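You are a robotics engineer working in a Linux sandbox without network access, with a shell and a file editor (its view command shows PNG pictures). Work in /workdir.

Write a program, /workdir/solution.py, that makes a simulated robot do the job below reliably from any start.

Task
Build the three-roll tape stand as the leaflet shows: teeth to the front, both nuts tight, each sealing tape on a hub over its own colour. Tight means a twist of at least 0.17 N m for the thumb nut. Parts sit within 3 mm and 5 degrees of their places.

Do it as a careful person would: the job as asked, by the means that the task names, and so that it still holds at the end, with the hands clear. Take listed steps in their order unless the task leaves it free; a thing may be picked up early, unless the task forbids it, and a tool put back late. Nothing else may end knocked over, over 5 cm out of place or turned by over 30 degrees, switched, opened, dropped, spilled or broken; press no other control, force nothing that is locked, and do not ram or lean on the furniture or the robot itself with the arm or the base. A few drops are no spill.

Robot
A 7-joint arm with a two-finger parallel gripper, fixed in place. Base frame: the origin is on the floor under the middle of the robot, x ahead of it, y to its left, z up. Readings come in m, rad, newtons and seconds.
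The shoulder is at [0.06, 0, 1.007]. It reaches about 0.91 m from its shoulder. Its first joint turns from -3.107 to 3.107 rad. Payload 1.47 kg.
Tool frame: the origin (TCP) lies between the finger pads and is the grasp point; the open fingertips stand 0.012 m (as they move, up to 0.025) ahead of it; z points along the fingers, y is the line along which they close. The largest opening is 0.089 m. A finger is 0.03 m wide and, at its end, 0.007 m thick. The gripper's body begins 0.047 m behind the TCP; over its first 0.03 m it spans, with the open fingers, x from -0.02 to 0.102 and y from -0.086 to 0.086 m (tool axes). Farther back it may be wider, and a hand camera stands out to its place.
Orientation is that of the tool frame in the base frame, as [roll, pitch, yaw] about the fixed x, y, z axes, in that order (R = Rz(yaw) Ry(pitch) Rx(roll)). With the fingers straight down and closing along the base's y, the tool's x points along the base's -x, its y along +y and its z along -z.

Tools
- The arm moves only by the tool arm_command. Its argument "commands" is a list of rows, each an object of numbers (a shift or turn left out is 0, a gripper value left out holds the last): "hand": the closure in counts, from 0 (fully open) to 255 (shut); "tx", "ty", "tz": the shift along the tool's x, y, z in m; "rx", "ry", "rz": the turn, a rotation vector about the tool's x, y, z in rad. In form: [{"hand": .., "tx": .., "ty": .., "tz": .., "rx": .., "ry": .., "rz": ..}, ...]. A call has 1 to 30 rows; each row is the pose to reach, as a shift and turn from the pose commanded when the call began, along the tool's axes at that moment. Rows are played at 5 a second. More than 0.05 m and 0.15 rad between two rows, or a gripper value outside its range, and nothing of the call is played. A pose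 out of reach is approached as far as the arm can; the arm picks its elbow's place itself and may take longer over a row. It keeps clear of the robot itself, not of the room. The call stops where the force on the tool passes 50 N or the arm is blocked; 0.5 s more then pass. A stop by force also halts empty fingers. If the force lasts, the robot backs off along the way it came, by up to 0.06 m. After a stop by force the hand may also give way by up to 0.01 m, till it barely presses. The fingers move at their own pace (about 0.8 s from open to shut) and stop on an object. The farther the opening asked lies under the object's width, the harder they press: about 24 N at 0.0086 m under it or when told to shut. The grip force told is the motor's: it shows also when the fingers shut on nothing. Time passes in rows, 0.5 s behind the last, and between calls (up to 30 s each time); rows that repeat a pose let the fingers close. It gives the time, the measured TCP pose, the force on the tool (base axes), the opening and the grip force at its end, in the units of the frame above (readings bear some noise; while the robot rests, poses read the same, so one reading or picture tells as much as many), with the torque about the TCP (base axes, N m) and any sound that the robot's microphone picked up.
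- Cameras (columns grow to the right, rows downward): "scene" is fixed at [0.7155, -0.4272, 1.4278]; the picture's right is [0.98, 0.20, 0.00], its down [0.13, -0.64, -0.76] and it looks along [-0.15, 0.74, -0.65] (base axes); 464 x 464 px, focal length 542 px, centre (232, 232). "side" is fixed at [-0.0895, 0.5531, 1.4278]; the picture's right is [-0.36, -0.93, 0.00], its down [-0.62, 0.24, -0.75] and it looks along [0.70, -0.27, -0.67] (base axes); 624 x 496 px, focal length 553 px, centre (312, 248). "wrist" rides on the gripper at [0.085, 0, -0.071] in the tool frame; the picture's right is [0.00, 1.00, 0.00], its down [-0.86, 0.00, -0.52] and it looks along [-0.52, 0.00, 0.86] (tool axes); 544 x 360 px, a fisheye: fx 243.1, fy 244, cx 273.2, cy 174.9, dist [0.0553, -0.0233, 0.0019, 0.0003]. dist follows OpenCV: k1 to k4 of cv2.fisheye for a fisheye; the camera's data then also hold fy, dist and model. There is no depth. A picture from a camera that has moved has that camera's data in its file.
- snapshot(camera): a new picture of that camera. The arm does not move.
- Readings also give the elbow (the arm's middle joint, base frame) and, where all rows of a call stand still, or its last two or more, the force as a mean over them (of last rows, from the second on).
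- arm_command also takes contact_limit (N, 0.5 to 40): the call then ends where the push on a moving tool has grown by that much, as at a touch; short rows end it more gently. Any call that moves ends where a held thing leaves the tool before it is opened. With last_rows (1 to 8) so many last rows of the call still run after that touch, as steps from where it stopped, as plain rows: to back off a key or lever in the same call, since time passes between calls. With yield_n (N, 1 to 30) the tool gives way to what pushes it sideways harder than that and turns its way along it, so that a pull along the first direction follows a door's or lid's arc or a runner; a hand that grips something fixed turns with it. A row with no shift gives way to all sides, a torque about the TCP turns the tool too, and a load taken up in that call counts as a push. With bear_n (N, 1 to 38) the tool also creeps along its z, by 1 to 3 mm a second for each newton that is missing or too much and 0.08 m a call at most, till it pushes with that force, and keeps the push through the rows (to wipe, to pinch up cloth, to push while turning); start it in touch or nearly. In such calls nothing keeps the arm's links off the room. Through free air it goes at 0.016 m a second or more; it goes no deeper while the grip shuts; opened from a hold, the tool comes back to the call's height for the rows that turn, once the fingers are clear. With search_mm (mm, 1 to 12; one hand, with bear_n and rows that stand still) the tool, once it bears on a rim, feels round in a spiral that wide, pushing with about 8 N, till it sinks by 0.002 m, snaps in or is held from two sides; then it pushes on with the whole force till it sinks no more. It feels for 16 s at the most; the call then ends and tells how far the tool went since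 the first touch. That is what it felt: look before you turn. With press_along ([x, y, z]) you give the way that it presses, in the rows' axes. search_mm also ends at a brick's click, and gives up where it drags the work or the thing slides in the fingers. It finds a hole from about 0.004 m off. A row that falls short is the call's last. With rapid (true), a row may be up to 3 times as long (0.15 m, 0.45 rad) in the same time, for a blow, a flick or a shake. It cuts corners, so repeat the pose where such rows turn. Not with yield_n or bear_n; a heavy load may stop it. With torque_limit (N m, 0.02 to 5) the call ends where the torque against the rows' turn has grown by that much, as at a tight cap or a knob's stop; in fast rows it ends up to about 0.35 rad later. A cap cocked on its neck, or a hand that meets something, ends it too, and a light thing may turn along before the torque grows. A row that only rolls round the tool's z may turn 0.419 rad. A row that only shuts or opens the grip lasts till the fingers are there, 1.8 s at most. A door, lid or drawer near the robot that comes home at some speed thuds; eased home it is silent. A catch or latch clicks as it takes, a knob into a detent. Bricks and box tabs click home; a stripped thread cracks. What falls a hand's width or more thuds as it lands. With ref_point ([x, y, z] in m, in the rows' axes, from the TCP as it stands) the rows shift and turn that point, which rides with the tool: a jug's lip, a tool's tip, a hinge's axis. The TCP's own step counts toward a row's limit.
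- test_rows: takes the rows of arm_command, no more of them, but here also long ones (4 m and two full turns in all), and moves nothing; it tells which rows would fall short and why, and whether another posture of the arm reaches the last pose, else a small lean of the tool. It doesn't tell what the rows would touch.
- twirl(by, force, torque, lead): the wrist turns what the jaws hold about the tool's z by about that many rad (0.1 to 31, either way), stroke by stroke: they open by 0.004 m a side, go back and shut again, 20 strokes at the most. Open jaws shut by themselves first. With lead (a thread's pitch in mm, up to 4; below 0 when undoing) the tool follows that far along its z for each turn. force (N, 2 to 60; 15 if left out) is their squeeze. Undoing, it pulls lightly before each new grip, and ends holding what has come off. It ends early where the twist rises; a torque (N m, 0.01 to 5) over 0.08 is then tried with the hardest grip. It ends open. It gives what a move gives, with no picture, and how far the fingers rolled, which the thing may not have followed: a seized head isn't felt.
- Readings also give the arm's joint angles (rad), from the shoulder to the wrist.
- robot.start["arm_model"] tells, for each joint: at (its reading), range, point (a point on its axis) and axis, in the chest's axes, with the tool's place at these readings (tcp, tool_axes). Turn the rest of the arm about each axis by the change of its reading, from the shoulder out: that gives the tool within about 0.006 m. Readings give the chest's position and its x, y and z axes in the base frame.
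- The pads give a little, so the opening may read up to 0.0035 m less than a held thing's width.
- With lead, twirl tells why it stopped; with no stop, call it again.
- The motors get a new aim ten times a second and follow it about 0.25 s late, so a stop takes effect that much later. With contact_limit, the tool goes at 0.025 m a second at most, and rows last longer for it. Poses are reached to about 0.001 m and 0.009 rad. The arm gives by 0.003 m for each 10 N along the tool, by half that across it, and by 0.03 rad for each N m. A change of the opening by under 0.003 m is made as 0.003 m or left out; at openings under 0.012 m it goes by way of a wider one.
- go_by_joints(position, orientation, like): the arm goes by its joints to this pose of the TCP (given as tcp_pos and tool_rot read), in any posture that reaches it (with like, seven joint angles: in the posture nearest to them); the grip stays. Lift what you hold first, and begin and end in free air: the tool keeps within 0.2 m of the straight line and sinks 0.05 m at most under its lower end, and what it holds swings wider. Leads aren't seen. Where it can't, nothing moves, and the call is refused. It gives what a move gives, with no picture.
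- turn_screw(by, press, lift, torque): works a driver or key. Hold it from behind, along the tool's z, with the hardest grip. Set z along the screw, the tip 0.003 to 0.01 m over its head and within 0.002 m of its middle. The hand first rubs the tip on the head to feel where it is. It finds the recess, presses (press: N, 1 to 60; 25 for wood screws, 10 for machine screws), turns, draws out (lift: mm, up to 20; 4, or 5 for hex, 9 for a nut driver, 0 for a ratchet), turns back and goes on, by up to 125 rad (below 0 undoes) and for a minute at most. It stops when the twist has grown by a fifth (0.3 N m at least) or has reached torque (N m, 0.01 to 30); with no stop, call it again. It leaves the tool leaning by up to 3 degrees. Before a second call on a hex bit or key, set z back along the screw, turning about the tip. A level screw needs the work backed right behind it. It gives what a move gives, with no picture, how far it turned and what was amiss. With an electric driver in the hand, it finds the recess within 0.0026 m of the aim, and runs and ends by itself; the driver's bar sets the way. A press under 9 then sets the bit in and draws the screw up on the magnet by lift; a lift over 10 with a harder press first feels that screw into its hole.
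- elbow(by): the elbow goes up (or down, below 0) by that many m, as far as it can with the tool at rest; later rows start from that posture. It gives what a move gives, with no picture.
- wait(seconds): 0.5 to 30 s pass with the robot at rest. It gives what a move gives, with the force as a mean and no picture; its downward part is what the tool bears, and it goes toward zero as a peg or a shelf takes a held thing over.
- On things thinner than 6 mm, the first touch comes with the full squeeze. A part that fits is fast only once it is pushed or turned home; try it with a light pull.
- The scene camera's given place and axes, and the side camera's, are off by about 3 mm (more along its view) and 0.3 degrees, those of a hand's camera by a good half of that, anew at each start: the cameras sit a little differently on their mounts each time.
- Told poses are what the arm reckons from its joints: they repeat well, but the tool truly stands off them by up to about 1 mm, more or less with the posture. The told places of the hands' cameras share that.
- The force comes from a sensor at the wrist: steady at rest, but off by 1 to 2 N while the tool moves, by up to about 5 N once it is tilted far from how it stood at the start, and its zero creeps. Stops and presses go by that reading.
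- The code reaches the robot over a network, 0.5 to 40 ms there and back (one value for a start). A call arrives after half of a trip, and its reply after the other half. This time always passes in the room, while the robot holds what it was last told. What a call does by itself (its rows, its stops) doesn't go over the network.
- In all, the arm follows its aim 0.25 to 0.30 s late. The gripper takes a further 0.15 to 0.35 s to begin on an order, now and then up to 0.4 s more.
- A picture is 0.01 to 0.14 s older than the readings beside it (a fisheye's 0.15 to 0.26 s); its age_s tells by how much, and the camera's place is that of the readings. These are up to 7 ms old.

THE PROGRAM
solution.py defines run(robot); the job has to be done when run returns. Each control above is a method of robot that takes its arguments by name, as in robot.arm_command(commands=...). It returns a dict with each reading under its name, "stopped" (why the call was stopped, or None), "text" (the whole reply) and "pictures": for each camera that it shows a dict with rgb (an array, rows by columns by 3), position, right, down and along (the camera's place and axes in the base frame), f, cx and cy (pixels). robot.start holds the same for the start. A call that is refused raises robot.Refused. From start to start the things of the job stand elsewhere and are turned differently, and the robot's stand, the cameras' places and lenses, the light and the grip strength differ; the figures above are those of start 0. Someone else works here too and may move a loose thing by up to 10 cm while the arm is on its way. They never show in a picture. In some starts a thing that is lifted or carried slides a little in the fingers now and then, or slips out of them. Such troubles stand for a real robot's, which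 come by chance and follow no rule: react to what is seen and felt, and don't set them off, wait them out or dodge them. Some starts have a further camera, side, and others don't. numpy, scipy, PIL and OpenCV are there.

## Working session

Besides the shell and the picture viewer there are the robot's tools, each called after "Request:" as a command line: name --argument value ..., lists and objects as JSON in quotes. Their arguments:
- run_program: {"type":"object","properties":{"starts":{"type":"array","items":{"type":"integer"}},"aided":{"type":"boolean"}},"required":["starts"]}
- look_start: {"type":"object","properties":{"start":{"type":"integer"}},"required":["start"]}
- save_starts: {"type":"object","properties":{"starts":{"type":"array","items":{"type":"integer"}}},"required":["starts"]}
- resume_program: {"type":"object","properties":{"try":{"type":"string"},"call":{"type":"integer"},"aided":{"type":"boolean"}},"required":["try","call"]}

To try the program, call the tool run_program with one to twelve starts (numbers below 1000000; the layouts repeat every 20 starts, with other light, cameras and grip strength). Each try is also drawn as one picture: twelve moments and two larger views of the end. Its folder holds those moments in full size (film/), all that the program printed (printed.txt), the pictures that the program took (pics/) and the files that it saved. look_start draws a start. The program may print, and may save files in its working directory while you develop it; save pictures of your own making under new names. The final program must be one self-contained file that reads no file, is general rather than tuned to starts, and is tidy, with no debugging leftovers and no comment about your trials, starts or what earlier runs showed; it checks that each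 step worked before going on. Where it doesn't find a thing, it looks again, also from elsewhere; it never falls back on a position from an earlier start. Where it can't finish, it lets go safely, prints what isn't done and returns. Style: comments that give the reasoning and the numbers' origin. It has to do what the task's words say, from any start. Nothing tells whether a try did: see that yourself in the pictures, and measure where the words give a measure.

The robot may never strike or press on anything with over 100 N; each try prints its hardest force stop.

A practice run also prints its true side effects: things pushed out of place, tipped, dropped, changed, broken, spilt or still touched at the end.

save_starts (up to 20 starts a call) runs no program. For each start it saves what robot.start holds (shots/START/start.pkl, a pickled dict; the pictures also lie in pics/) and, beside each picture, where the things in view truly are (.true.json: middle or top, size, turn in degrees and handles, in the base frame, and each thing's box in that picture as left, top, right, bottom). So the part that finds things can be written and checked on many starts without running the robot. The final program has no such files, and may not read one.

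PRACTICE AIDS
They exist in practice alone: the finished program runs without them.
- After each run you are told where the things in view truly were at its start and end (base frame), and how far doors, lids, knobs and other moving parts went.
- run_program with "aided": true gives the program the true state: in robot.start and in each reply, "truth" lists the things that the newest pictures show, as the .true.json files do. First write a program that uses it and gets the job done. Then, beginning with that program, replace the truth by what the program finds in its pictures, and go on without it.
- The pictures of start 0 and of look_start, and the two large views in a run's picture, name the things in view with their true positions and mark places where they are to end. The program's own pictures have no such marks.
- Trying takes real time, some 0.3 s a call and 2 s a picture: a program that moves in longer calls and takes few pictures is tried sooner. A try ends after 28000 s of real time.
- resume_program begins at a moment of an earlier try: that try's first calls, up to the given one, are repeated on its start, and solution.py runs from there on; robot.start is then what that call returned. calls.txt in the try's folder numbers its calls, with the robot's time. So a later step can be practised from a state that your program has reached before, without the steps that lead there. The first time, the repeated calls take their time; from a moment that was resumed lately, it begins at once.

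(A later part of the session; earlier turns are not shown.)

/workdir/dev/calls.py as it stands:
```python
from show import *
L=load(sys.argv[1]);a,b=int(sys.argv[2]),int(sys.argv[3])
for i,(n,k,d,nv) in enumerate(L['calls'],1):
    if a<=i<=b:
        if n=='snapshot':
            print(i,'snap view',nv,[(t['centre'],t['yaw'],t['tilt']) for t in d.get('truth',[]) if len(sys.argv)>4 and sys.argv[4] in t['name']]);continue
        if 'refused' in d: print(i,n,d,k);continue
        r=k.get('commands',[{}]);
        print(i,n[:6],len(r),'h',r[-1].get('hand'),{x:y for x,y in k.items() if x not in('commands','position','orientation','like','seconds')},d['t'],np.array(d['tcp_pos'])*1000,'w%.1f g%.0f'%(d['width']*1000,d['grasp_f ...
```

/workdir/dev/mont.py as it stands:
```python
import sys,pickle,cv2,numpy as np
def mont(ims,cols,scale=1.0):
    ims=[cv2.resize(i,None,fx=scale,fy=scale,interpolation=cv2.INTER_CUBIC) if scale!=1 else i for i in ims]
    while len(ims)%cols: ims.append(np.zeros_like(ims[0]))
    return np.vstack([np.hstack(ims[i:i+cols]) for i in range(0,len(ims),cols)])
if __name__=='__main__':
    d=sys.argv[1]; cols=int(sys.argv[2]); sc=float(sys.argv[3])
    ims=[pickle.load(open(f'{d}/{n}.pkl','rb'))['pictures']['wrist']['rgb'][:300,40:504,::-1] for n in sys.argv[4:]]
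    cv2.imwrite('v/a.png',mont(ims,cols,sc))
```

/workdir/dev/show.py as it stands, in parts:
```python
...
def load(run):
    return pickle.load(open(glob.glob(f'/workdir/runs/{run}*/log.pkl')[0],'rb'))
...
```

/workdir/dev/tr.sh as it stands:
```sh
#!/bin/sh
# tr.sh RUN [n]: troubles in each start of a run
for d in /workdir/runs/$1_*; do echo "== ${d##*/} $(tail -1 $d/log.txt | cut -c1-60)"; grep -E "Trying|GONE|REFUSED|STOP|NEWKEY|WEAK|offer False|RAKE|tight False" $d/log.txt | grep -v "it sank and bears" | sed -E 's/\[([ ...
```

Request:
run_program --starts '[72,73,74,75,76,77,78,79,80,81,82,83]' --aided true

```text
start 72: the program ran to its end; ended at 1176 s after 658 calls; force stops 0; side effects: none; picture: runs/032_start72/film.png
truly, at the start (base frame, m): tape stand base middle [0.5, 0.292, 0.769], turned 159.0 degrees; cheek plate middle [0.28, 0.545, 0.764], turned -49.0 degrees; cheek plate middle [0.304, 0.518, 0.764], turned -49.0 degrees; cheek plate middle [0.327, 0.491, 0.764], turned 131.0 degrees; cheek plate middle [0.351, 0.464, 0.764], turned -49.0 degrees; sealing tape middle [0.62, 0.03, 0.767], turned -50.0 degrees; roll hub middle [0.504, 0.029, 0.756], turned -50.0 degrees; sealing tape middle [0.689, 0.087, 0.767], turned -50.0 degrees; roll hub middle [0.573, 0.087, 0.756], turned -50.0 degrees; sealing tape middle [0.551, -0.028, 0.767], turned -50.0 degrees; roll hub middle [0.642, 0.144, 0.756], turned -50.0 degrees; guide rod middle [0.212, 0.416, 0.75], turned -49.0 degrees; tear bar middle [0.175, 0.384, 0.754], turned -49.0 degrees; thumb nut middle [0.293, 0.225, 0.737], turned 117.0 degrees; thumb nut middle [0.421, 0.171, 0.737], turned 76.0 degrees; roll holder middle [0.602, 0.051, 0.742], turned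 -50.0 degrees
truly, at the end (base frame, m): tape stand base middle [0.499, 0.291, 0.769], turned 160.0 degrees; cheek plate middle [0.558, 0.269, 0.772], turned 160.0 degrees; cheek plate middle [0.519, 0.284, 0.772], turned 160.0 degrees; cheek plate middle [0.48, 0.298, 0.772], turned 160.0 degrees; cheek plate middle [0.44, 0.313, 0.772], turned 160.0 degrees; sealing tape middle [0.532, 0.254, 0.789], turned 69.0 degrees; roll hub middle [0.451, 0.284, 0.79], turned -110.0 degrees; sealing tape middle [0.49, 0.269, 0.789], turned 70.0 degrees; roll hub middle [0.531, 0.255, 0.79], turned 70.0 degrees; sealing tape middle [0.45, 0.284, 0.789], turned -110.0 degrees; roll hub middle [0.491, 0.269, 0.79], turned -110.0 degrees; guide rod middle [0.506, 0.312, 0.782], turned -20.0 degrees; tear bar middle [0.517, 0.338, 0.796], turned 160.0 degrees; thumb nut middle [0.599, 0.307, 0.803], turned 121.0 degrees; thumb nut middle [0.434, 0.369, 0.803], turned -89.0 degrees; tape stand leaflet middle [0.659, 0.479, 0.863], turned -48.0 degrees
The tape stand is built.

start 73: the program ran to its end; ended at 1291 s after 734 calls; force stops 0; side effects: none; picture: runs/032_start73/film.png
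truly, at the start (base frame, m): tape stand base middle [0.543, 0.347, 0.769], turned 44.0 degrees; cheek plate middle [0.307, 0.552, 0.764], turned -20.0 degrees; cheek plate middle [0.341, 0.54, 0.764], turned -20.0 degrees; cheek plate middle [0.374, 0.528, 0.764], turned 160.0 degrees; cheek plate middle [0.408, 0.516, 0.764], turned -20.0 degrees; sealing tape middle [0.686, 0.097, 0.767], turned -48.0 degrees; roll hub middle [0.569, 0.091, 0.756], turned -48.0 degrees; sealing tape middle [0.752, 0.157, 0.767], turned -48.0 degrees; roll hub middle [0.636, 0.151, 0.756], turned -48.0 degrees; sealing tape middle [0.619, 0.036, 0.767], turned -48.0 degrees; roll hub middle [0.702, 0.212, 0.756], turned -48.0 degrees; guide rod middle [0.226, 0.454, 0.75], turned -42.0 degrees; tear bar middle [0.193, 0.417, 0.754], turned -42.0 degrees; thumb nut middle [0.349, 0.35, 0.737], turned 171.0 degrees; thumb nut middle [0.436, 0.247, 0.737], turned 105.0 degrees; roll holder middle [0.667, 0.117, 0.742], turned -48.0 degrees
truly, at the end (base frame, m): tape stand base middle [0.534, 0.306, 0.769], turned 79.0 degrees; cheek plate middle [0.522, 0.244, 0.772], turned 79.0 degrees; cheek plate middle [0.53, 0.285, 0.772], turned 79.0 degrees; cheek plate middle [0.538, 0.327, 0.772], turned 79.0 degrees; cheek plate middle [0.546, 0.368, 0.772], turned 79.0 degrees; sealing tape middle [0.502, 0.269, 0.789], turned 169.0 degrees; roll hub middle [0.518, 0.352, 0.79], turned 169.0 degrees; sealing tape middle [0.511, 0.311, 0.789], turned -11.0 degrees; roll hub middle [0.502, 0.27, 0.79], turned 169.0 degrees; sealing tape middle [0.518, 0.352, 0.789], turned -11.0 degrees; roll hub middle [0.511, 0.311, 0.79], turned 169.0 degrees; guide rod middle [0.556, 0.302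, 0.782], turned 78.0 degrees; tear bar middle [0.583, 0.297, 0.796], turned 79.0 degrees; thumb nut middle [0.566, 0.21, 0.803], turned 42.0 degrees; thumb nut middle [0.6, 0.383, 0.803], turned -54.0 degrees; roll holder middle [0.667, 0.117, 0.742], turned -48.0 degrees
The tape stand is built.

start 74: the program ran to its end; ended at 1492 s after 843 calls; force stops 0; side effects: none; picture: runs/032_start74/film.png
truly, at the start (base frame, m): tape stand base middle [0.568, 0.231, 0.769], turned -55.0 degrees; cheek plate middle [0.414, 0.479, 0.764], turned -38.0 degrees; cheek plate middle [0.442, 0.457, 0.764], turned -38.0 degrees; cheek plate middle [0.47, 0.434, 0.764], turned 142.0 degrees; cheek plate middle [0.498, 0.412, 0.764], turned -38.0 degrees; sealing tape middle [0.764, 0.083, 0.767], turned -46.0 degrees; roll hub middle [0.648, 0.074, 0.756], turned -46.0 degrees; sealing tape middle [0.829, 0.146, 0.767], turned -46.0 degrees; roll hub middle [0.712, 0.137, 0.756], turned -46.0 degrees; sealing tape middle [0.699, 0.021, 0.767], turned -46.0 degrees; roll hub middle [0.777, 0.199, 0.756], turned -46.0 degrees; guide rod middle [0.324, 0.371, 0.75], turned -54.0 degrees; tear bar middle [0.284, 0.342, 0.754], turned -54.0 degrees; thumb nut middle [0.491, 0.076, 0.737], turned 58.0 degrees; thumb nut middle [0.55, 0.061, 0.737], turned -45.0 degrees; cheek holder middle [0.456, 0.446, 0.737], turned -38.0 degrees
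truly, at the end (base frame, m): tape stand base middle [0.568, 0.231, 0.769], turned -55.0 degrees; cheek plate middle [0.532, 0.283, 0.772], turned -55.0 degrees; cheek plate middle [0.556, 0.248, 0.772], turned -55.0 degrees; cheek plate middle [0.58, 0.214, 0.772], turned -55.0 degrees; cheek plate middle [0.604, 0.179, 0.772], turned -55.0 degrees; sealing tape middle [0.563, 0.279, 0.789], turned 35.0 degrees; roll hub middle [0.612, 0.211, 0.79], turned -146.0 degrees; sealing tape middle [0.587, 0.247, 0.789], turned -145.0 degrees; roll hub middle [0.564, 0.278, 0.79], turned 35.0 degrees; sealing tape middle [0.612, 0.21, 0.789], turned -146.0 degrees; roll hub middle [0.588, 0.245, 0.79], turned -145.0 degrees; guide rod middle [0.551, 0.217, 0.782], turned 125.0 degrees; tear bar middle [0.527, 0.201, 0.796], turned -55.0 degrees; thumb nut middle [0.476, 0.274, 0.803], turned -165.0 degrees; thumb nut middle [0.577, 0.13, 0.803], turned -128.0 degrees; roll holder middle [0.744, 0.103, 0.742], turned -46.0 degrees
The tape stand is built.

start 75: the program ran to its end; ended at 1224 s after 711 calls; force stops 0; side effects: none; picture: runs/032_start75/film.png
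truly, at the start (base frame, m): tape stand base middle [0.531, 0.341, 0.769], turned 61.0 degrees; cheek plate middle [0.337, 0.544, 0.764], turned -26.0 degrees; cheek plate middle [0.369, 0.528, 0.764], turned -26.0 degrees; cheek plate middle [0.401, 0.512, 0.764], turned 154.0 degrees; cheek plate middle [0.433, 0.496, 0.764], turned -26.0 degrees; sealing tape middle [0.673, 0.138, 0.767], turned -57.0 degrees; roll hub middle [0.557, 0.15, 0.756], turned -57.0 degrees; sealing tape middle [0.748, 0.188, 0.767], turned -57.0 degrees; roll hub middle [0.632, 0.2, 0.756], turned -57.0 degrees; sealing tape middle [0.598, 0.088, 0.767], turned -57.0 degrees; roll hub middle [0.707, 0.249, 0.756], turned -57.0 degrees; guide rod middle [0.269, 0.433, 0.75], turned -46.0 degrees; tear bar middle [0.233, 0.399, 0.754], turned -46.0 degrees; thumb nut middle [0.359, 0.23, 0.737], turned -144.0 degrees; thumb nut middle [0.379, 0.168, 0.737], turned -101.0 degrees; bar holder middle [0.249, 0.414, 0.74], turned -46.0 degrees
truly, at the end (base frame, m): tape stand base middle [0.517, 0.324, 0.769], turned 115.0 degrees; cheek plate middle [0.543, 0.267, 0.772], turned 115.0 degrees; cheek plate middle [0.526, 0.305, 0.772], turned 115.0 degrees; cheek plate middle [0.508, 0.343, 0.772], turned 115.0 degrees; cheek plate middle [0.491, 0.381, 0.772], turned 115.0 degrees; sealing tape middle [0.513, 0.274, 0.789], turned 26.0 degrees; roll hub middle [0.478, 0.353, 0.79], turned 24.0 degrees; sealing tape middle [0.496, 0.313, 0.789], turned -155.0 degrees; roll hub middle [0.513, 0.274, 0.79], turned 25.0 degrees; sealing tape middle [0.477, 0.353, 0.789], turned 24.0 degrees; roll hub middle [0.496, 0.313, 0.79], turned -155.0 degrees; guide rod middle [0.537, 0.333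, 0.782], turned -65.0 degrees; tear bar middle [0.563, 0.345, 0.796], turned 115.0 degrees; thumb nut middle [0.599, 0.265, 0.803], turned 74.0 degrees; thumb nut middle [0.525, 0.425, 0.803], turned -170.0 degrees; roll holder middle [0.657, 0.161, 0.742], turned -57.0 degrees
The tape stand is built.

start 76: the program ran to its end; ended at 1147 s after 645 calls; force stops 0; side effects: none; picture: runs/032_start76/film.png
truly, at the start (base frame, m): tape stand base middle [0.431, 0.325, 0.769], turned -39.0 degrees; cheek plate middle [0.305, 0.564, 0.764], turned -45.0 degrees; cheek plate middle [0.33, 0.539, 0.764], turned -45.0 degrees; cheek plate middle [0.356, 0.513, 0.764], turned 135.0 degrees; cheek plate middle [0.381, 0.488, 0.764], turned -45.0 degrees; sealing tape middle [0.626, 0.089, 0.767], turned -43.0 degrees; roll hub middle [0.511, 0.073, 0.756], turned -43.0 degrees; sealing tape middle [0.687, 0.155, 0.767], turned -43.0 degrees; roll hub middle [0.572, 0.139, 0.756], turned -43.0 degrees; sealing tape middle [0.565, 0.022, 0.767], turned -43.0 degrees; roll hub middle [0.633, 0.205, 0.756], turned -43.0 degrees; guide rod middle [0.204, 0.437, 0.75], turned -51.0 degrees; tear bar middle [0.166, 0.406, 0.754], turned -51.0 degrees; thumb nut middle [0.29, 0.244, 0.737], turned -136.0 degrees; thumb nut middle [0.41, 0.13, 0.737], turned 34.0 degrees; roll holder middle [0.606, 0.107, 0.742], turned -43.0 degrees
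truly, at the end (base frame, m): tape stand base middle [0.431, 0.325, 0.769], turned -39.0 degrees; cheek plate middle [0.381, 0.365, 0.772], turned -39.0 degrees; cheek plate middle [0.415, 0.339, 0.772], turned -39.0 degrees; cheek plate middle [0.447, 0.312, 0.772], turned -39.0 degrees; cheek plate middle [0.479, 0.286, 0.772], turned -39.0 degrees; sealing tape middle [0.413, 0.371, 0.789], turned 51.0 degrees; roll hub middle [0.478, 0.318, 0.79], turned -129.0 degrees; sealing tape middle [0.446, 0.344, 0.789], turned -129.0 degrees; roll hub middle [0.413, 0.371, 0.79], turned 51.0 degrees; sealing tape middle [0.478, 0.318, 0.789], turned 51.0 degrees; roll hub middle [0.446, 0.344, 0.79], turned 51.0 degrees; guide rod middle [0.416, 0.308, 0.782], turned -39.0 degrees; tear bar middle [0.399, 0.286, 0.796], turned -39.0 degrees; thumb nut middle [0.468, 0.231, 0.803], turned -149.0 degrees; thumb nut middle [0.331, 0.341, 0.803], turned 173.0 degrees; tape stand leaflet middle [0.682, 0.385, 0.863], turned -47.0 degrees
The tape stand is built.

start 77: the program ran to its end; ended at 1135 s after 653 calls; force stops 0; side effects: none; picture: runs/032_start77/film.png
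truly, at the start (base frame, m): tape stand base middle [0.523, 0.294, 0.769], turned -39.0 degrees; cheek plate middle [0.329, 0.546, 0.764], turned -52.0 degrees; cheek plate middle [0.351, 0.517, 0.764], turned -52.0 degrees; cheek plate middle [0.373, 0.489, 0.764], turned 128.0 degrees; cheek plate middle [0.395, 0.46, 0.764], turned -52.0 degrees; sealing tape middle [0.704, 0.098, 0.767], turned -50.0 degrees; roll hub middle [0.588, 0.096, 0.756], turned -50.0 degrees; sealing tape middle [0.773, 0.157, 0.767], turned -50.0 degrees; roll hub middle [0.656, 0.155, 0.756], turned -50.0 degrees; sealing tape middle [0.636, 0.04, 0.767], turned -50.0 degrees; roll hub middle [0.725, 0.213, 0.756], turned -50.0 degrees; guide rod middle [0.239, 0.405, 0.75], turned -42.0 degrees; tear bar middle [0.206, 0.369, 0.754], turned -42.0 degrees; thumb nut middle [0.353, 0.232, 0.737], turned -159.0 degrees; thumb nut middle [0.474, 0.151, 0.737], turned -26.0 degrees; cheek holder middle [0.362, 0.503, 0.737], turned -52.0 degrees
truly, at the end (base frame, m): tape stand base middle [0.523, 0.293, 0.769], turned -39.0 degrees; cheek plate middle [0.475, 0.333, 0.772], turned -39.0 degrees; cheek plate middle [0.507, 0.307, 0.772], turned -39.0 degrees; cheek plate middle [0.54, 0.28, 0.772], turned -39.0 degrees; cheek plate middle [0.572, 0.254, 0.772], turned -39.0 degrees; sealing tape middle [0.505, 0.34, 0.789], turned -128.0 degrees; roll hub middle [0.571, 0.286, 0.79], turned 51.0 degrees; sealing tape middle [0.538, 0.312, 0.789], turned -130.0 degrees; roll hub middle [0.506, 0.339, 0.79], turned -129.0 degrees; sealing tape middle [0.571, 0.286, 0.789], turned -129.0 degrees; roll hub middle [0.538, 0.312, 0.79], turned -129.0 degrees; guide rod middle [0.51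, 0.276, 0.782], turned -39.0 degrees; tear bar middle [0.49, 0.255, 0.796], turned -39.0 degrees; thumb nut middle [0.56, 0.199, 0.803], turned 25.0 degrees; thumb nut middle [0.423, 0.31, 0.803], turned 97.0 degrees; tape stand leaflet middle [0.707, 0.471, 0.863], turned -46.0 degrees
The tape stand is built.

start 78: the program ran to its end; ended at 1278 s after 742 calls; force stops 0; side effects: none; picture: runs/032_start78/film.png
truly, at the start (base frame, m): tape stand base middle [0.503, -0.195, 0.769], turned 29.0 degrees; cheek plate middle [0.518, 0.127, 0.764], turned -79.0 degrees; cheek plate middle [0.525, 0.091, 0.764], turned -79.0 degrees; cheek plate middle [0.532, 0.056, 0.764], turned 101.0 degrees; cheek plate middle [0.539, 0.021, 0.764], turned -79.0 degrees; sealing tape middle [0.439, -0.478, 0.767], turned -85.0 degrees; roll hub middle [0.342, -0.412, 0.756], turned -85.0 degrees; sealing tape middle [0.528, -0.469, 0.767], turned -85.0 degrees; roll hub middle [0.432, -0.404, 0.756], turned -85.0 degrees; sealing tape middle [0.349, -0.486, 0.767], turned -85.0 degrees; roll hub middle [0.522, -0.396, 0.756], turned -85.0 degrees; guide rod middle [0.379, 0.098, 0.75], turned -95.0 degrees; tear bar middle [0.33, 0.103, 0.754], turned -95.0 degrees; thumb nut middle [0.292, -0.216, 0.737], turned -66.0 degrees; thumb nut middle [0.322, -0.162, 0.737], turned -59.0 degrees; roll holder middle [0.436, -0.45, 0.742], turned -85.0 degrees
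truly, at the end (base frame, m): tape stand base middle [0.503, -0.195, 0.769], turned 28.0 degrees; cheek plate middle [0.448, -0.225, 0.772], turned 28.0 degrees; cheek plate middle [0.485, -0.205, 0.772], turned 28.0 degrees; cheek plate middle [0.522, -0.185, 0.772], turned 28.0 degrees; cheek plate middle [0.559, -0.166, 0.772], turned 28.0 degrees; sealing tape middle [0.455, -0.193, 0.789], turned -23.0 degrees; roll hub middle [0.529, -0.155, 0.79], turned -62.0 degrees; sealing tape middle [0.493, -0.173, 0.789], turned -62.0 degrees; roll hub middle [0.455, -0.194, 0.79], turned 119.0 degrees; sealing tape middle [0.53, -0.155, 0.789], turned -62.0 degrees; roll hub middle [0.493, -0.173, 0.79], turned 118.0 degrees; guide rod middle [0.514, -0.215, 0.782], turned 28.0 degrees; tear bar middle [0.527, -0.24, 0.796], turned 28.0 degrees; thumb nut middle [0.604, -0.198, 0.803], turned -126.0 degrees; thumb nut middle [0.449, -0.281, 0.803], turned -47.0 degrees; tape stand leaflet middle [0.793, -0.277, 0.863], turned -93.0 degrees
truly, parts that move: teal mailer right inner wall turns from 90 (shut) to 0 (open) degrees: 0 at the start, 0 to 0 on the way, 0 at the end
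The tape stand is built.

start 79: the program ran to its end; ended at 1183 s after 659 calls; force stops 0; side effects: none; picture: runs/032_start79/film.png
truly, at the start (base frame, m): tape stand base middle [0.561, 0.335, 0.769], turned -64.0 degrees; cheek plate middle [0.335, 0.611, 0.764], turned -29.0 degrees; cheek plate middle [0.366, 0.593, 0.764], turned -29.0 degrees; cheek plate middle [0.398, 0.576, 0.764], turned 151.0 degrees; cheek plate middle [0.429, 0.558, 0.764], turned -29.0 degrees; sealing tape middle [0.747, 0.162, 0.767], turned -53.0 degrees; roll hub middle [0.631, 0.166, 0.756], turned -53.0 degrees; sealing tape middle [0.819, 0.216, 0.767], turned -53.0 degrees; roll hub middle [0.702, 0.221, 0.756], turned -53.0 degrees; sealing tape middle [0.675, 0.107, 0.767], turned -53.0 degrees; roll hub middle [0.774, 0.275, 0.756], turned -53.0 degrees; guide rod middle [0.267, 0.474, 0.75], turned -30.0 degrees; tear bar middle [0.242, 0.431, 0.754], turned -30.0 degrees; thumb nut middle [0.381, 0.291, 0.737], turned -21.0 degrees; thumb nut middle [0.508, 0.144, 0.737], turned 4.0 degrees
truly, at the end (base frame, m): tape stand base middle [0.561, 0.334, 0.769], turned -64.0 degrees; cheek plate middle [0.533, 0.391, 0.772], turned -64.0 degrees; cheek plate middle [0.552, 0.353, 0.772], turned -64.0 degrees; cheek plate middle [0.57, 0.316, 0.772], turned -64.0 degrees; cheek plate middle [0.589, 0.278, 0.772], turned -64.0 degrees; sealing tape middle [0.564, 0.383, 0.789], turned 27.0 degrees; roll hub middle [0.601, 0.307, 0.79], turned 26.0 degrees; sealing tape middle [0.582, 0.345, 0.789], turned -154.0 degrees; roll hub middle [0.564, 0.384, 0.79], turned 27.0 degrees; sealing tape middle [0.601, 0.307, 0.789], turned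 -154.0 degrees; roll hub middle [0.582, 0.346, 0.79], turned -154.0 degrees; guide rod middle [0.541, 0.326, 0.782], turned 116.0 degrees; tear bar middle [0.515, 0.313, 0.796], turned -64.0 degrees; thumb nut middle [0.477, 0.392, 0.803], turned 123.0 degrees; thumb nut middle [0.554, 0.233, 0.803], turned -34.0 degrees; roll holder middle [0.73, 0.184, 0.742], turned -53.0 degrees
The tape stand is built.

start 80: the program ran to its end; ended at 1204 s after 703 calls; force stops 0; side effects: none; picture: runs/032_start80/film.png
truly, at the start (base frame, m): tape stand base middle [0.628, 0.269, 0.769], turned 118.0 degrees; cheek plate middle [0.418, 0.555, 0.764], turned -36.0 degrees; cheek plate middle [0.447, 0.534, 0.764], turned -36.0 degrees; cheek plate middle [0.476, 0.513, 0.764], turned 144.0 degrees; cheek plate middle [0.505, 0.492, 0.764], turned -36.0 degrees; sealing tape middle [0.778, 0.061, 0.767], turned -51.0 degrees; roll hub middle [0.661, 0.062, 0.756], turned -51.0 degrees; sealing tape middle [0.847, 0.118, 0.767], turned -51.0 degrees; roll hub middle [0.731, 0.119, 0.756], turned -51.0 degrees; sealing tape middle [0.708, 0.004, 0.767], turned -51.0 degrees; roll hub middle [0.801, 0.176, 0.756], turned -51.0 degrees; guide rod middle [0.352, 0.419, 0.75], turned -39.0 degrees; tear bar middle [0.321, 0.38, 0.754], turned -39.0 degrees; thumb nut middle [0.419, 0.197, 0.737], turned -133.0 degrees; thumb nut middle [0.599, 0.084, 0.737], turned -1.0 degrees
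truly, at the end (base frame, m): tape stand base middle [0.628, 0.269, 0.769], turned 118.0 degrees; cheek plate middle [0.659, 0.214, 0.772], turned 118.0 degrees; cheek plate middle [0.638, 0.251, 0.772], turned 118.0 degrees; cheek plate middle [0.619, 0.288, 0.772], turned 118.0 degrees; cheek plate middle [0.598, 0.325, 0.772], turned 118.0 degrees; sealing tape middle [0.627, 0.22, 0.789], turned 29.0 degrees; roll hub middle [0.588, 0.294, 0.79], turned 20.0 degrees; sealing tape middle [0.608, 0.258, 0.789], turned 28.0 degrees; roll hub middle [0.627, 0.221, 0.79], turned 29.0 degrees; sealing tape middle [0.588, 0.293, 0.789], turned 27.0 degrees; roll hub middle [0.607, 0.258, 0.79], turned 27.0 degrees; guide rod middle [0.648, 0.28, 0.782], turned -62.0 degrees; tear bar middle [0.672, 0.293, 0.796], turned 118.0 degrees; thumb nut middle [0.63, 0.37, 0.803], turned 31.0 degrees; thumb nut middle [0.714, 0.216, 0.803], turned 128.0 degrees; tape stand leaflet middle [0.804, 0.465, 0.863], turned -47.0 degrees
The tape stand is built.

start 81: the program ran to its end; ended at 1184 s after 660 calls; force stops 0; side effects: none; picture: runs/032_start81/film.png
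truly, at the start (base frame, m): tape stand base middle [0.532, 0.342, 0.769], turned 149.0 degrees; cheek plate middle [0.345, 0.602, 0.764], turned -53.0 degrees; cheek plate middle [0.366, 0.573, 0.764], turned -53.0 degrees; cheek plate middle [0.388, 0.544, 0.764], turned 127.0 degrees; cheek plate middle [0.409, 0.515, 0.764], turned -53.0 degrees; sealing tape middle [0.686, 0.123, 0.767], turned -48.0 degrees; roll hub middle [0.57, 0.119, 0.756], turned -48.0 degrees; sealing tape middle [0.753, 0.183, 0.767], turned -48.0 degrees; roll hub middle [0.637, 0.179, 0.756], turned -48.0 degrees; sealing tape middle [0.619, 0.064, 0.767], turned -48.0 degrees; roll hub middle [0.704, 0.239, 0.756], turned -48.0 degrees; guide rod middle [0.253, 0.454, 0.75], turned -41.0 degrees; tear bar middle [0.221, 0.417, 0.754], turned -41.0 degrees; thumb nut middle [0.439, 0.243, 0.737], turned 179.0 degrees; thumb nut middle [0.374, 0.211, 0.737], turned -76.0 degrees; roll holder middle [0.668, 0.144, 0.742], turned -48.0 degrees
truly, at the end (base frame, m): tape stand base middle [0.532, 0.342, 0.769], turned 149.0 degrees; cheek plate middle [0.586, 0.31, 0.772], turned 149.0 degrees; cheek plate middle [0.549, 0.331, 0.772], turned 149.0 degrees; cheek plate middle [0.514, 0.353, 0.772], turned 149.0 degrees; cheek plate middle [0.478, 0.375, 0.772], turned 149.0 degrees; sealing tape middle [0.556, 0.3, 0.789], turned 60.0 degrees; roll hub middle [0.484, 0.343, 0.79], turned 59.0 degrees; sealing tape middle [0.52, 0.321, 0.789], turned 58.0 degrees; roll hub middle [0.556, 0.3, 0.79], turned 60.0 degrees; sealing tape middle [0.484, 0.343, 0.789], turned 60.0 degrees; roll hub middle [0.52, 0.321, 0.79], turned -122.0 degrees; guide rod middle [0.544, 0.36,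 0.782], turned -31.0 degrees; tear bar middle [0.557, 0.385, 0.796], turned 149.0 degrees; thumb nut middle [0.633, 0.34, 0.803], turned 105.0 degrees; thumb nut middle [0.482, 0.43, 0.803], turned -100.0 degrees; tape stand leaflet middle [0.72, 0.529, 0.863], turned -38.0 degrees
The tape stand is built.

start 82: the program ran to its end; ended at 1333 s after 756 calls; force stops 0; side effects: none; picture: runs/032_start82/film.png
truly, at the start (base frame, m): tape stand base middle [0.578, 0.342, 0.769], turned -42.0 degrees; cheek plate middle [0.369, 0.579, 0.764], turned -49.0 degrees; cheek plate middle [0.393, 0.552, 0.764], turned -49.0 degrees; cheek plate middle [0.416, 0.524, 0.764], turned 131.0 degrees; cheek plate middle [0.44, 0.497, 0.764], turned -49.0 degrees; sealing tape middle [0.727, 0.146, 0.767], turned -38.0 degrees; roll hub middle [0.614, 0.12, 0.756], turned -38.0 degrees; sealing tape middle [0.782, 0.217, 0.767], turned -38.0 degrees; roll hub middle [0.669, 0.191, 0.756], turned -38.0 degrees; sealing tape middle [0.672, 0.074, 0.767], turned -38.0 degrees; roll hub middle [0.724, 0.262, 0.756], turned -38.0 degrees; guide rod middle [0.319, 0.384, 0.75], turned -47.0 degrees; tear bar middle [0.282, 0.35, 0.754], turned -47.0 degrees; thumb nut middle [0.513, 0.25, 0.737], turned 52.0 degrees; thumb nut middle [0.468, 0.227, 0.737], turned -58.0 degrees; roll holder middle [0.705, 0.163, 0.742], turned -38.0 degrees
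truly, at the end (base frame, m): tape stand base middle [0.557, 0.376, 0.769], turned -50.0 degrees; cheek plate middle [0.516, 0.424, 0.772], turned -50.0 degrees; cheek plate middle [0.544, 0.392, 0.772], turned -50.0 degrees; cheek plate middle [0.571, 0.36, 0.772], turned -50.0 degrees; cheek plate middle [0.598, 0.328, 0.772], turned -50.0 degrees; sealing tape middle [0.549, 0.423, 0.789], turned 41.0 degrees; roll hub middle [0.602, 0.36, 0.79], turned 40.0 degrees; sealing tape middle [0.577, 0.391, 0.789], turned -139.0 degrees; roll hub middle [0.549, 0.423, 0.79], turned -139.0 degrees; sealing tape middle [0.603, 0.36, 0.789], turned -140.0 degrees; roll hub middle [0.577, 0.392, 0.79], turned -139.0 degrees; guide rod middle [0.541, 0.361, 0.782], turned 131.0 degrees; tear bar middle [0.519, 0.345, 0.796], turned -49.0 degrees; thumb nut middle [0.462, 0.411, 0.803], turned 44.0 degrees; thumb nut middle [0.576, 0.277, 0.803], turned 96.0 degrees; tape stand leaflet middle [0.688, 0.586, 0.863], turned -38.0 degrees
The tape stand is built.

start 83: the program ran to its end; ended at 1141 s after 649 calls; force stops 0; side effects: none; picture: runs/032_start83/film.png
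truly, at the start (base frame, m): tape stand base middle [0.504, -0.159, 0.769], turned -15.0 degrees; cheek plate middle [0.531, 0.169, 0.764], turned -89.0 degrees; cheek plate middle [0.532, 0.133, 0.764], turned -89.0 degrees; cheek plate middle [0.533, 0.097, 0.764], turned 91.0 degrees; cheek plate middle [0.534, 0.061, 0.764], turned -89.0 degrees; sealing tape middle [0.43, -0.429, 0.767], turned -86.0 degrees; roll hub middle [0.335, -0.361, 0.756], turned -86.0 degrees; sealing tape middle [0.52, -0.424, 0.767], turned -86.0 degrees; roll hub middle [0.425, -0.355, 0.756], turned -86.0 degrees; sealing tape middle [0.34, -0.435, 0.767], turned -86.0 degrees; roll hub middle [0.515, -0.35, 0.756], turned -86.0 degrees; guide rod middle [0.35, 0.114, 0.75], turned -91.0 degrees; tear bar middle [0.3, 0.114, 0.754], turned -91.0 degrees; thumb nut middle [0.327, -0.151, 0.737], turned -135.0 degrees; thumb nut middle [0.297, -0.201, 0.737], turned -124.0 degrees; roll holder middle [0.428, -0.401, 0.742], turned -86.0 degrees
truly, at the end (base frame, m): tape stand base middle [0.504, -0.159, 0.769], turned -16.0 degrees; cheek plate middle [0.443, -0.142, 0.772], turned -16.0 degrees; cheek plate middle [0.484, -0.153, 0.772], turned -16.0 degrees; cheek plate middle [0.525, -0.165, 0.772], turned -16.0 degrees; cheek plate middle [0.565, -0.177, 0.772], turned -16.0 degrees; sealing tape middle [0.47, -0.125, 0.789], turned 74.0 degrees; roll hub middle [0.551, -0.147, 0.79], turned 73.0 degrees; sealing tape middle [0.511, -0.136, 0.789], turned -106.0 degrees; roll hub middle [0.471, -0.125, 0.79], turned 75.0 degrees; sealing tape middle [0.551, -0.148, 0.789], turned 74.0 degrees; roll hub middle [0.511, -0.136, 0.79], turned 74.0 degrees; guide rod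 middle [0.499, -0.181, 0.782], turned -16.0 degrees; tear bar middle [0.49, -0.207, 0.796], turned -16.0 degrees; thumb nut middle [0.406, -0.184, 0.803], turned -91.0 degrees; thumb nut middle [0.575, -0.231, 0.803], turned -18.0 degrees; tape stand leaflet middle [0.785, -0.098, 0.863], turned -84.0 degrees
truly, parts that move: teal mailer right inner wall turns from 90 (shut) to 0 (open) degrees: 0 at the start, 0 to 0 on the way, 0 at the end
The tape stand is built.
```

```bash
cd /workdir/dev && sh tr.sh 032 7; ls /workdir/runs/032_start72; head -c 600 /workdir/runs/032_start72/printed.txt
```

```text
== 032_start72 The tape stand is built.
== 032_start73 The tape stand is built.
 STOP 253 arm_command stopped in row 4: the held thing left the tool
Trying again: the arm was stopped: stopped in row 4: the held thing left the tool
270 GONE guide rod 3 0.24/0.45 [ 8 -1 -1 11 -54 0] err [ 1. -1. 12.] tilt 8
420 refit thumb nut [ 0. 0. 0. 0. 0. -0.] 0.10 WEAK err [ 3. 30. -0.] tilt 0
Trying again: the thumb nut is not where it was
436 GONE thumb nut 3 0.08/0.11 [ 2 -6 6 0 9 0] err [ 3. 30. -0.] tilt 0
REFUSED
== 032_start74 The tape stand is built.
 STOP 125 arm_command stopped in row 4: the held thing left the tool
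Trying again: the arm was stopped: stopped in row 4: the held thing left the tool
141 GONE cheek plate 3 0.05/0.14 [ -2 -1 -1 5 -27 4] err [-29. 21. 105.] tilt 0
149 RAKE cheek plate True [445. 452. 749.] [12. 15. 0.]
305 GONE cheek plate 3 0.23/0.24 [ 0 -2 8 -58 -10 -3] err [ 21. -37. -1.] tilt 0
== 032_start75 The tape stand is built.
      2 REFUSED
 STOP 97 arm_command stopped in row 3: the held thing left the tool
Trying again: the arm was stopped: stopped in row 3: the held thing left the tool
== 032_start76 The tape stand is built.
== 032_start77 The tape stand is built.
REFUSED
== 032_start78 The tape stand is built.
364 refit thumb nut [0. 0. 0. 0. 0. 0.] 0.05 WEAK err [17. 84. -1.] tilt 0
Trying again: the thumb nut is not where it was
380 GONE thumb nut 3 0.03/0.03 [ 0 -2 0 3 -2 0] err [17. 84. -1.] tilt 0
 STOP 512 arm_command stopped in row 5: the held thing left the tool
Trying again: the arm was stopped: stopped in row 5: the held thing left the tool
529 GONE sealing tape 3 0.08/0.10 [ 0 0 9 -61 23 0] err [-3. 0. 98.] tilt 0
707 GONE tape on its hub 1 0.43/0.51 [ 2 0 -3 2 -27 0] err [-1. 2. -0.] tilt 90
== 032_start79 The tape stand is built.
== 032_start80 The tape stand is built.
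 STOP 620 go_by_joints the held thing left the tool
Trying again: the arm was stopped on its way: the held thing left the tool
639 GONE sealing tape 3 0.09/0.10 [ 0 -1 8 1 -25 0] err [ 3. 1. 115.] tilt 18
667 offer False [-21.1 -0.5 0.9 -2.3 2.9 -5.1]
== 032_start81 The tape stand is built.
== 032_start82 The tape stand is built.
310 GONE guide rod 1 0.36/0.44 [-6 0 -3 -9 38 0] err [-0. 1. -1.] tilt 9
738 GONE tape on its hub 3 0.34/0.42 [ -3 -1 0 -37 75 0] err [-2. 1. -1.] tilt 90
== 032_start83 The tape stand is built.
calls.txt
film
film.png
log.pkl
log.txt
pics
printed.txt
solution.py
The tape stand is built.
```

```bash
cd /workdir/runs && grep -h "tight " 030*/log.txt 032*/log.txt | sed -E 's/.*\] (\[[^]]*\])$/\1/' | tr '\n' ' ' | cut -c1-2500
```

```text
[0.17, 0.17, 0.14, 0.09, 0.07, 0.16, 0.23, 0.32] [0.14, 0.26, 0.23, 0.32, 0.29] [0.2, 0.27, 0.27] [0.25, 0.3, 0.3] [0.27, 0.21, 0.37, 0.32] [0.21, 0.22, 0.27, 0.28] [0.13, 0.15, 0.23, 0.29] [0.34, 0.28] [0.14, 0.16, 0.2, 0.17, 0.23, 0.33, 0.37] [0.32, 0.26, 0.37, 0.33] [0.2, 0.28, 0.28] [0.23, 0.28, 0.27] [0.07, 0.16, 0.19, 0.17, 0.14, 0.17, 0.21, 0.24] [0.21, 0.16, 0.13, 0.07, 0.06, -0.03, -0.08, 0.16] [0.21, 0.28, 0.22, 0.33, 0.37] [0.27, 0.18, 0.27, 0.28] [0.21, 0.27, 0.23, 0.25, 0.32, 0.41] [0.23, 0.22, 0.27, 0.27] [0.24, 0.21, 0.26, 0.29] [0.27, 0.36] [0.31, 0.33] [0.18, 0.22, 0.22, 0.16, 0.14, 0.09, 0.06, 0.02] [0.23, 0.19, 0.19, 0.12, 0.09, 0.06, 0.01, 0.0] [0.21, 0.18, 0.38, 0.3] [0.19, 0.28, 0.29] [0.29, 0.29] [0.18, 0.29, 0.26] [0.32, 0.32] [0.26, 0.2, 0.29, 0.28] [0.23, 0.13, 0.26, 0.25] [0.28, 0.24] [0.2, 0.21, 0.26, 0.32] [0.21, 0.17, 0.26, 0.26] [0.14, 0.21, 0.28, 0.3] [0.17, 0.14, 0.24, 0.31, 0.22, 0.22, 0.25, 0.32] [0.25, 0.27] [0.24, 0.24] [0.17, 0.25, 0.27] [0.22, 0.37, 0.33] [0.25, 0.27, 0.36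, 0.3] [0.18, 0.29, 0.25] [0.25, 0.24] [0.19, 0.26, 0.24] [0.17, 0.23, 0.22, 0.31, 0.42] [0.23, 0.24, 0.33, 0.29] [0.2, 0.23, 0.21, 0.24, 0.38, 0.26] [0.19, 0.27, 0.29] [0.29, 0.31] 
```

```bash
cd /workdir/dev && cat > t28.py <<'EOF'
import pickle,glob,numpy as np,collections
texts=collections.Counter()
for f in sorted(glob.glob('/workdir/runs/03[02]*/log.pkl')):
    L=pickle.load(open(f,'rb'));C=L['calls']
    for n,c in enumerate(C):
        if c[0]=='twirl' and c[2].get('stopped'):
            texts[c[2]['stopped']]+=1
            S=[];k=n+1
            while k<len(C) and C[k][0]!='snapshot':
                d=C[k]
                if d[0]=='arm_command' and d[1]['commands'][-1]['rz']==.075: S.append(d[2])
                k+=1
            T=[s['wrist_torque'][2] for s in S]
            if len(T)>=7: print(f[14:25],n,c[2]['stopped'][:60],T,[round(s['width']*1000,1) for s in S],[round(s['grasp_force']) for s in S][:2],[np.round(s['ft_force'],1).tolist() for s in S][::3])
for t,n in texts.most_common(12): print(n,t)
print([t for t in C[[n for n,c in enumerate(C) if c[0]=='snapshot'][-1]][2]['truth'] if 'nut' in t['name']][:1])
EOF
python3 t28.py | cut -c1-330
```

```text
030_start60 344 the twist at the wrist rose to the torque asked for [0.17, 0.17, 0.14, 0.09, 0.07, 0.16, 0.23, 0.32] [24.0, 24.0, 23.5, 23.2, 22.7, 22.4, 21.9, 22.4] [28, 28] [[1.3, -3.0, -0.6], [1.4, -1.9, -0.5], [-1.4, -1.3, 0.4]]
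030_start64 359 the twist at the wrist rose to the torque asked for [0.14, 0.16, 0.2, 0.17, 0.23, 0.33, 0.37] [22.4, 22.4, 22.4, 22.4, 22.4, 22.9, 22.9] [28, 28] [[1.6, -2.3, 0.0], [2.5, -2.5, -0.4], [1.0, -4.3, -0.2]]
030_start66 336 the twist at the wrist rose to the torque asked for [0.07, 0.16, 0.19, 0.17, 0.14, 0.17, 0.21, 0.24] [22.5, 22.5, 22.5, 22.5, 22.9, 22.9, 23.1, 23.1] [28, 28] [[-1.4, 0.4, -0.4], [0.8, 1.3, -0.5], [1.0, 0.8, -0.5]]
030_start66 408 the twist at the wrist rose to the torque asked for [0.21, 0.16, 0.13, 0.07, 0.06, -0.03, -0.08, 0.16] [23.9, 23.9, 23.9, 23.5, 23.5, 23.1, 22.5, 22.5] [28, 28] [[0.0, 0.1, -0.6], [1.9, -1.8, -0.7], [-0.4, -2.4, -0.1]]
030_start70 400 the twist at the wrist rose to the torque asked for [0.18, 0.22, 0.22, 0.16, 0.14, 0.09, 0.06, 0.02] [23.2, 23.6, 24.0, 24.0, 24.0, 23.6, 23.6, 22.8] [21, 21] [[-0.8, -0.3, 0.0], [-0.4, -0.8, 0.0], [-0.1, -0.9, -0.4]]
030_start71 340 the twist at the wrist rose to the torque asked for [0.23, 0.19, 0.19, 0.12, 0.09, 0.06, 0.01, 0.0] [23.5, 23.9, 23.9, 23.9, 23.5, 23.5, 23.1, 22.5] [28, 28] [[-0.4, -0.6, 0.2], [-0.1, -0.1, 0.2], [-0.3, 0.2, 0.3]]
032_start77 343 the twist at the wrist rose to the torque asked for [0.17, 0.14, 0.24, 0.31, 0.22, 0.22, 0.25, 0.32] [22.4, 22.4, 22.4, 22.4, 22.4, 22.8, 22.8, 23.2] [28, 28] [[0.8, 0.0, 0.1], [0.1, -0.6, 0.1], [-0.1, -0.7, 0.4]]
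48 the twist at the wrist rose to the torque asked for
[{'name': 'thumb nut', 'centre': [0.406, -0.184, 0.803], 'size': [0.024, 0.024, 0.014], 'yaw': -91.0, 'tilt': 0, 'foot_top_z': [0.796, 0.81]}]
```

```bash
cd /workdir/dev && python3 calls.py 032_start75 88 99 | cut -c1-190; sed -n '/^\[2[6-9][0-9] /p;/^\[30[0-9] /p' /workdir/runs/032_start74/log.txt | grep -vE "refit.*[0-9] $" | cut -c1-140 | head -24; grep -A8 "^\[738 " /workdir/runs/032_start82/log.txt | cut -c1-140 | tail -9
```

```text
88 arm_co 3 h 155 {} 165.6 [529.8 341.6 842.8] w35.3 g0 [-0.3, -0.4, 0.1]   {}
89 wait 1 h None {} 166.6 [529.8 341.6 842.6] w35.3 g0 [-0.1, -0.5, 0.1]   {}
90 snap view 15 []
91 arm_co 4 h None {} 168.0 [529.5 341.2 787.1] w35.3 g0 [-0.3, -0.1, 0.8]   {}
92 arm_co 7 h None {'contact_limit': 4.0} 169.9 [529.8 341.2 772.3] w35.3 g0 [-0.5, -0.6, 0.8]   {}
93 arm_co 1 h 255 {} 171.1 [529.9 341.3 772.5] w29.1 g27 [0.6, 0.0, 0.4]   {}
94 arm_co 7 h None {} 173.0 [522.5 329.5 772.3] w35.3 g28 [-0.1, 2.9, 0.7]   {}
95 go_by_ 1 h None {} 173.8 [522.6 329.4 772.4] w34.4 g28 [-0.5, 1.0, 0.4] [0.6, 0.6, 0.1, 1.8, -0.1, 0.7, 0.7]  {}
96 arm_co 1 h 155 {} 175.2 [522.6 329.5 773.6] w35.3 g3 [-1.2, -0.4, 2.6]   {}
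97 arm_co 4 h None {} 176.2 [521.3 329.1 825.5] w34.1 g0 [-0.5, -0.2, 0.2]  stopped in row 3: the held thing left the tool; th {}
98 wait 1 h None {} 177.2 [521.3 329.1 825.6] w34.1 g0 [-0.2, 0.0, 0.6]   {}
99 arm_co 3 h None {} 178.3 [521.1 328.6 869.5] w34.1 g0 [-0.3, 0.0, 0.5]   {}
[267 v44 504s]   feel left 1.0 calls 1 [ 0.2 -0.2 -0.7]
[273 v45 508s]   held cheek plate [ 0. -0. -0. -0. -0. -0.] 0.17 w12.1 err [-6.  0. 42.] tilt 109 
[281 v46 513s]   held cheek plate [ 0.  0.  0. -0.  0. -0.] 0.15 w12.1 err [ 20. -36.   5.] tilt 19 
[283 v46 515s]   feel left 1.3 calls 1 [ 0.5 -1.1  3.7]
[286 v46 516s] ADVANCE ['fitting a cheek plate'] ['cheek plate']
[305 v49 525s]   stays cheek plate 3 0.63/0.64 [ 0  1  0 -1  4  4] err [-0. -0. -1.] tilt 0
[305 v49 525s]   GONE cheek plate 3 0.23/0.24 [  0  -2   8 -58 -10  -3] err [ 21. -37.  -1.] tilt 0
[305 v49 556s] spy 7 r 160 cheek plate [435. 222. 729.] up [-0.0, -0.0, 1.0] 0.70 err [-0. -0. -1.] tilt 0
[305 v49 556s] ADVANCE ['fitting a cheek plate'] []
[306 v49 562s] choose cheek plate ('cost 0.0 w12 lean -0/0 room 9.5', [556.0, 248.0, 743.0], [0.0, 0.0, 1.0])
[738 v116 965s]   stays thumb nut 3 0.69/0.71 [  0   0   1  10 -27   0] err [-0. -0. -1.] tilt 0
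[738 v116 965s] ADVANCE ['fitting a roll of tape'] ['tape on its hub']
[754 v119 973s]   refit base [0.3 0.1 0.5 0.  0.  0.5] 0.51 
[754 v119 974s]   stays guide rod 3 0.45/0.45 [-1  0  0 -8  4  0] err [-0.  1. -1.] tilt 9
[754 v119 974s]   stays tape on its hub 3 0.54/0.57 [  0   0   2  -9 -10   0] err [-2.  1. -0.] tilt 90
[754 v119 974s]   stays sealing tape 3 0.52/0.57 [  0   0   2 -18 -10   0] err [-2.  1. -1.] tilt 90
[754 v119 974s] tape is tape on its hub [547. 424. 788.] [-1.  0.  0.]
[754 v119 974s] ADVANCE [] []
The tape stand is built.
```

```bash
cd /workdir/dev && sed -n '/^\[14[1-9] /p;/^\[1[5-9][0-9] /p;/^\[2[0-7][0-9] /p' /workdir/runs/032_start74/log.txt | grep -vE "  stays|None$" | cut -c1-140 | head -44; python3 show.py 032_start74 4 1.0 43 44 45 46
```

```text
[141 v25 367s]   refit plate rack [ 0.  -0.2 -0.3  0.   0.  -0.5] 0.44 
[141 v25 368s]   GONE cheek plate 3 0.05/0.14 [ -2  -1  -1   5 -27   4] err [-29.  21. 105.] tilt 0
[141 v25 403s] spy 6 r 160 cheek plate [445. 452. 749.] up [1.0, -0.0, -0.0] 0.67 err [-1. -0. -1.] tilt 90
[141 v25 403s] ADVANCE ['fitting a cheek plate'] []
[145 v25 419s]   feel left 0.8 calls 1 [-0.1 -0.3  0. ]
[146 v25 420s]   feel left 1.0 calls 1 [-0.2 -0.3  0. ]
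[149 v25 421s] RAKE cheek plate True [445. 452. 749.] [12. 15.  0.]
[149 v25 421s] ADVANCE ['fitting a cheek plate'] ['cheek plate']
[166 v28 430s]   refit plate rack [-0.2 -0.1 -0.   0.   0.   1.4] 0.44 
[166 v28 431s] ADVANCE ['fitting a cheek plate'] []
[167 v28 436s] choose cheek plate ('cost 0.7 w56 lean -0/0 room 2.7', [456.0, 185.0, 735.0], [1.0, 0.0, 0.0])
[171 v29 439s]   refit cheek plate [-0.2  3.7  0.7 13.3 -0.  -0. ] 0.35 
[174 v30 440s]   refit cheek plate [-0.3  2.7  0.   0.8 -0.  -0. ] 0.45 
[174 v30 440s]   refit cheek plate [-0.2  2.9 -0.1 -1.3  0.   0. ] 0.56 
[175 v30 441s]   feel left 0.9 calls 1 [ 0.   0.  -0.6]
[181 v31 444s]   held cheek plate [-0.7  1.2  1.5 -0.3 72.5 -2.2] 0.67 w55.9 err [-1. -1. -1.] tilt 90 
[188 v32 450s]   held cheek plate [ 0.2 -1.  -0.1  0.8  4.1  1.1] 0.78 w55.9 err [-1. -1. -1.] tilt 90 
[191 v32 452s]   feel left 2.2 calls 2 [-0.1 -0.3 -0.1]
[194 v32 453s] ADVANCE ['fitting a cheek plate'] ['cheek plate']
[211 v35 461s]   refit base [-0.1  0.3 -0.3  0.   0.  -0.8] 0.72 
[211 v35 462s] ADVANCE ['fitting a cheek plate'] []
[212 v35 465s] choose cheek plate ('cost 0.7 w56 lean 30/-60 room 1.2', [456.0, 185.0, 789.0], [0.0, 1.0, 0.0])
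[217 v36 469s]   refit cheek plate [ 0.6  1.  -0.4 -3.4  0.  -0. ] 0.79 
[220 v37 470s]   refit cheek plate [-0.2  0.2 -0.4  2.6  0.   0. ] 0.77 
[220 v37 470s]   refit cheek plate [ 0.2 -0.1  0.2 -1.6 -0.  -0. ] 0.73 
[221 v37 471s]   feel left 0.7 calls 1 [-0.2 -0.6 -0.3]
[227 v38 476s]   held cheek plate [ 0.1  0.5  0.1 -0.2 -0.3 -1.6] 0.65 w55.9 err [-1. -0. -1.] tilt 90 
[234 v39 481s]   held cheek plate [ 0.3 -0.2 -0.   0.4  7.6 -2.3] 0.60 w55.9 err [-0.  0. -0.] tilt 90 
[237 v39 483s]   feel left 2.7 calls 2 [-0.1 -0.5  0.2]
[240 v39 484s] ADVANCE ['fitting a cheek plate'] ['cheek plate']
[257 v42 492s]   refit base [ 0.1  0.  -0.4  0.   0.  -0.3] 0.73 
[257 v42 493s] ADVANCE ['fitting a cheek plate'] []
[258 v42 499s] choose cheek plate ('cost 0.0 w12 lean -45/45 room 21.9', [456.0, 185.0, 729.0], [0.0, 0.0, 1.0])
[263 v43 502s]   refit cheek plate [-0.3  0.3  0.1  0.   2.8  0. ] 0.59 
[266 v44 503s]   refit cheek plate [0.  0.4 0.2 0.  0.6 0. ] 0.59 
[266 v44 503s]   refit cheek plate [-0.2 -0.1  0.1 -0.   3.9  0. ] 0.58 
[267 v44 504s]   feel left 1.0 calls 1 [ 0.2 -0.2 -0.7]
[273 v45 508s]   held cheek plate [ 0. -0. -0. -0. -0. -0.] 0.17 w12.1 err [-6.  0. 42.] tilt 109 
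```

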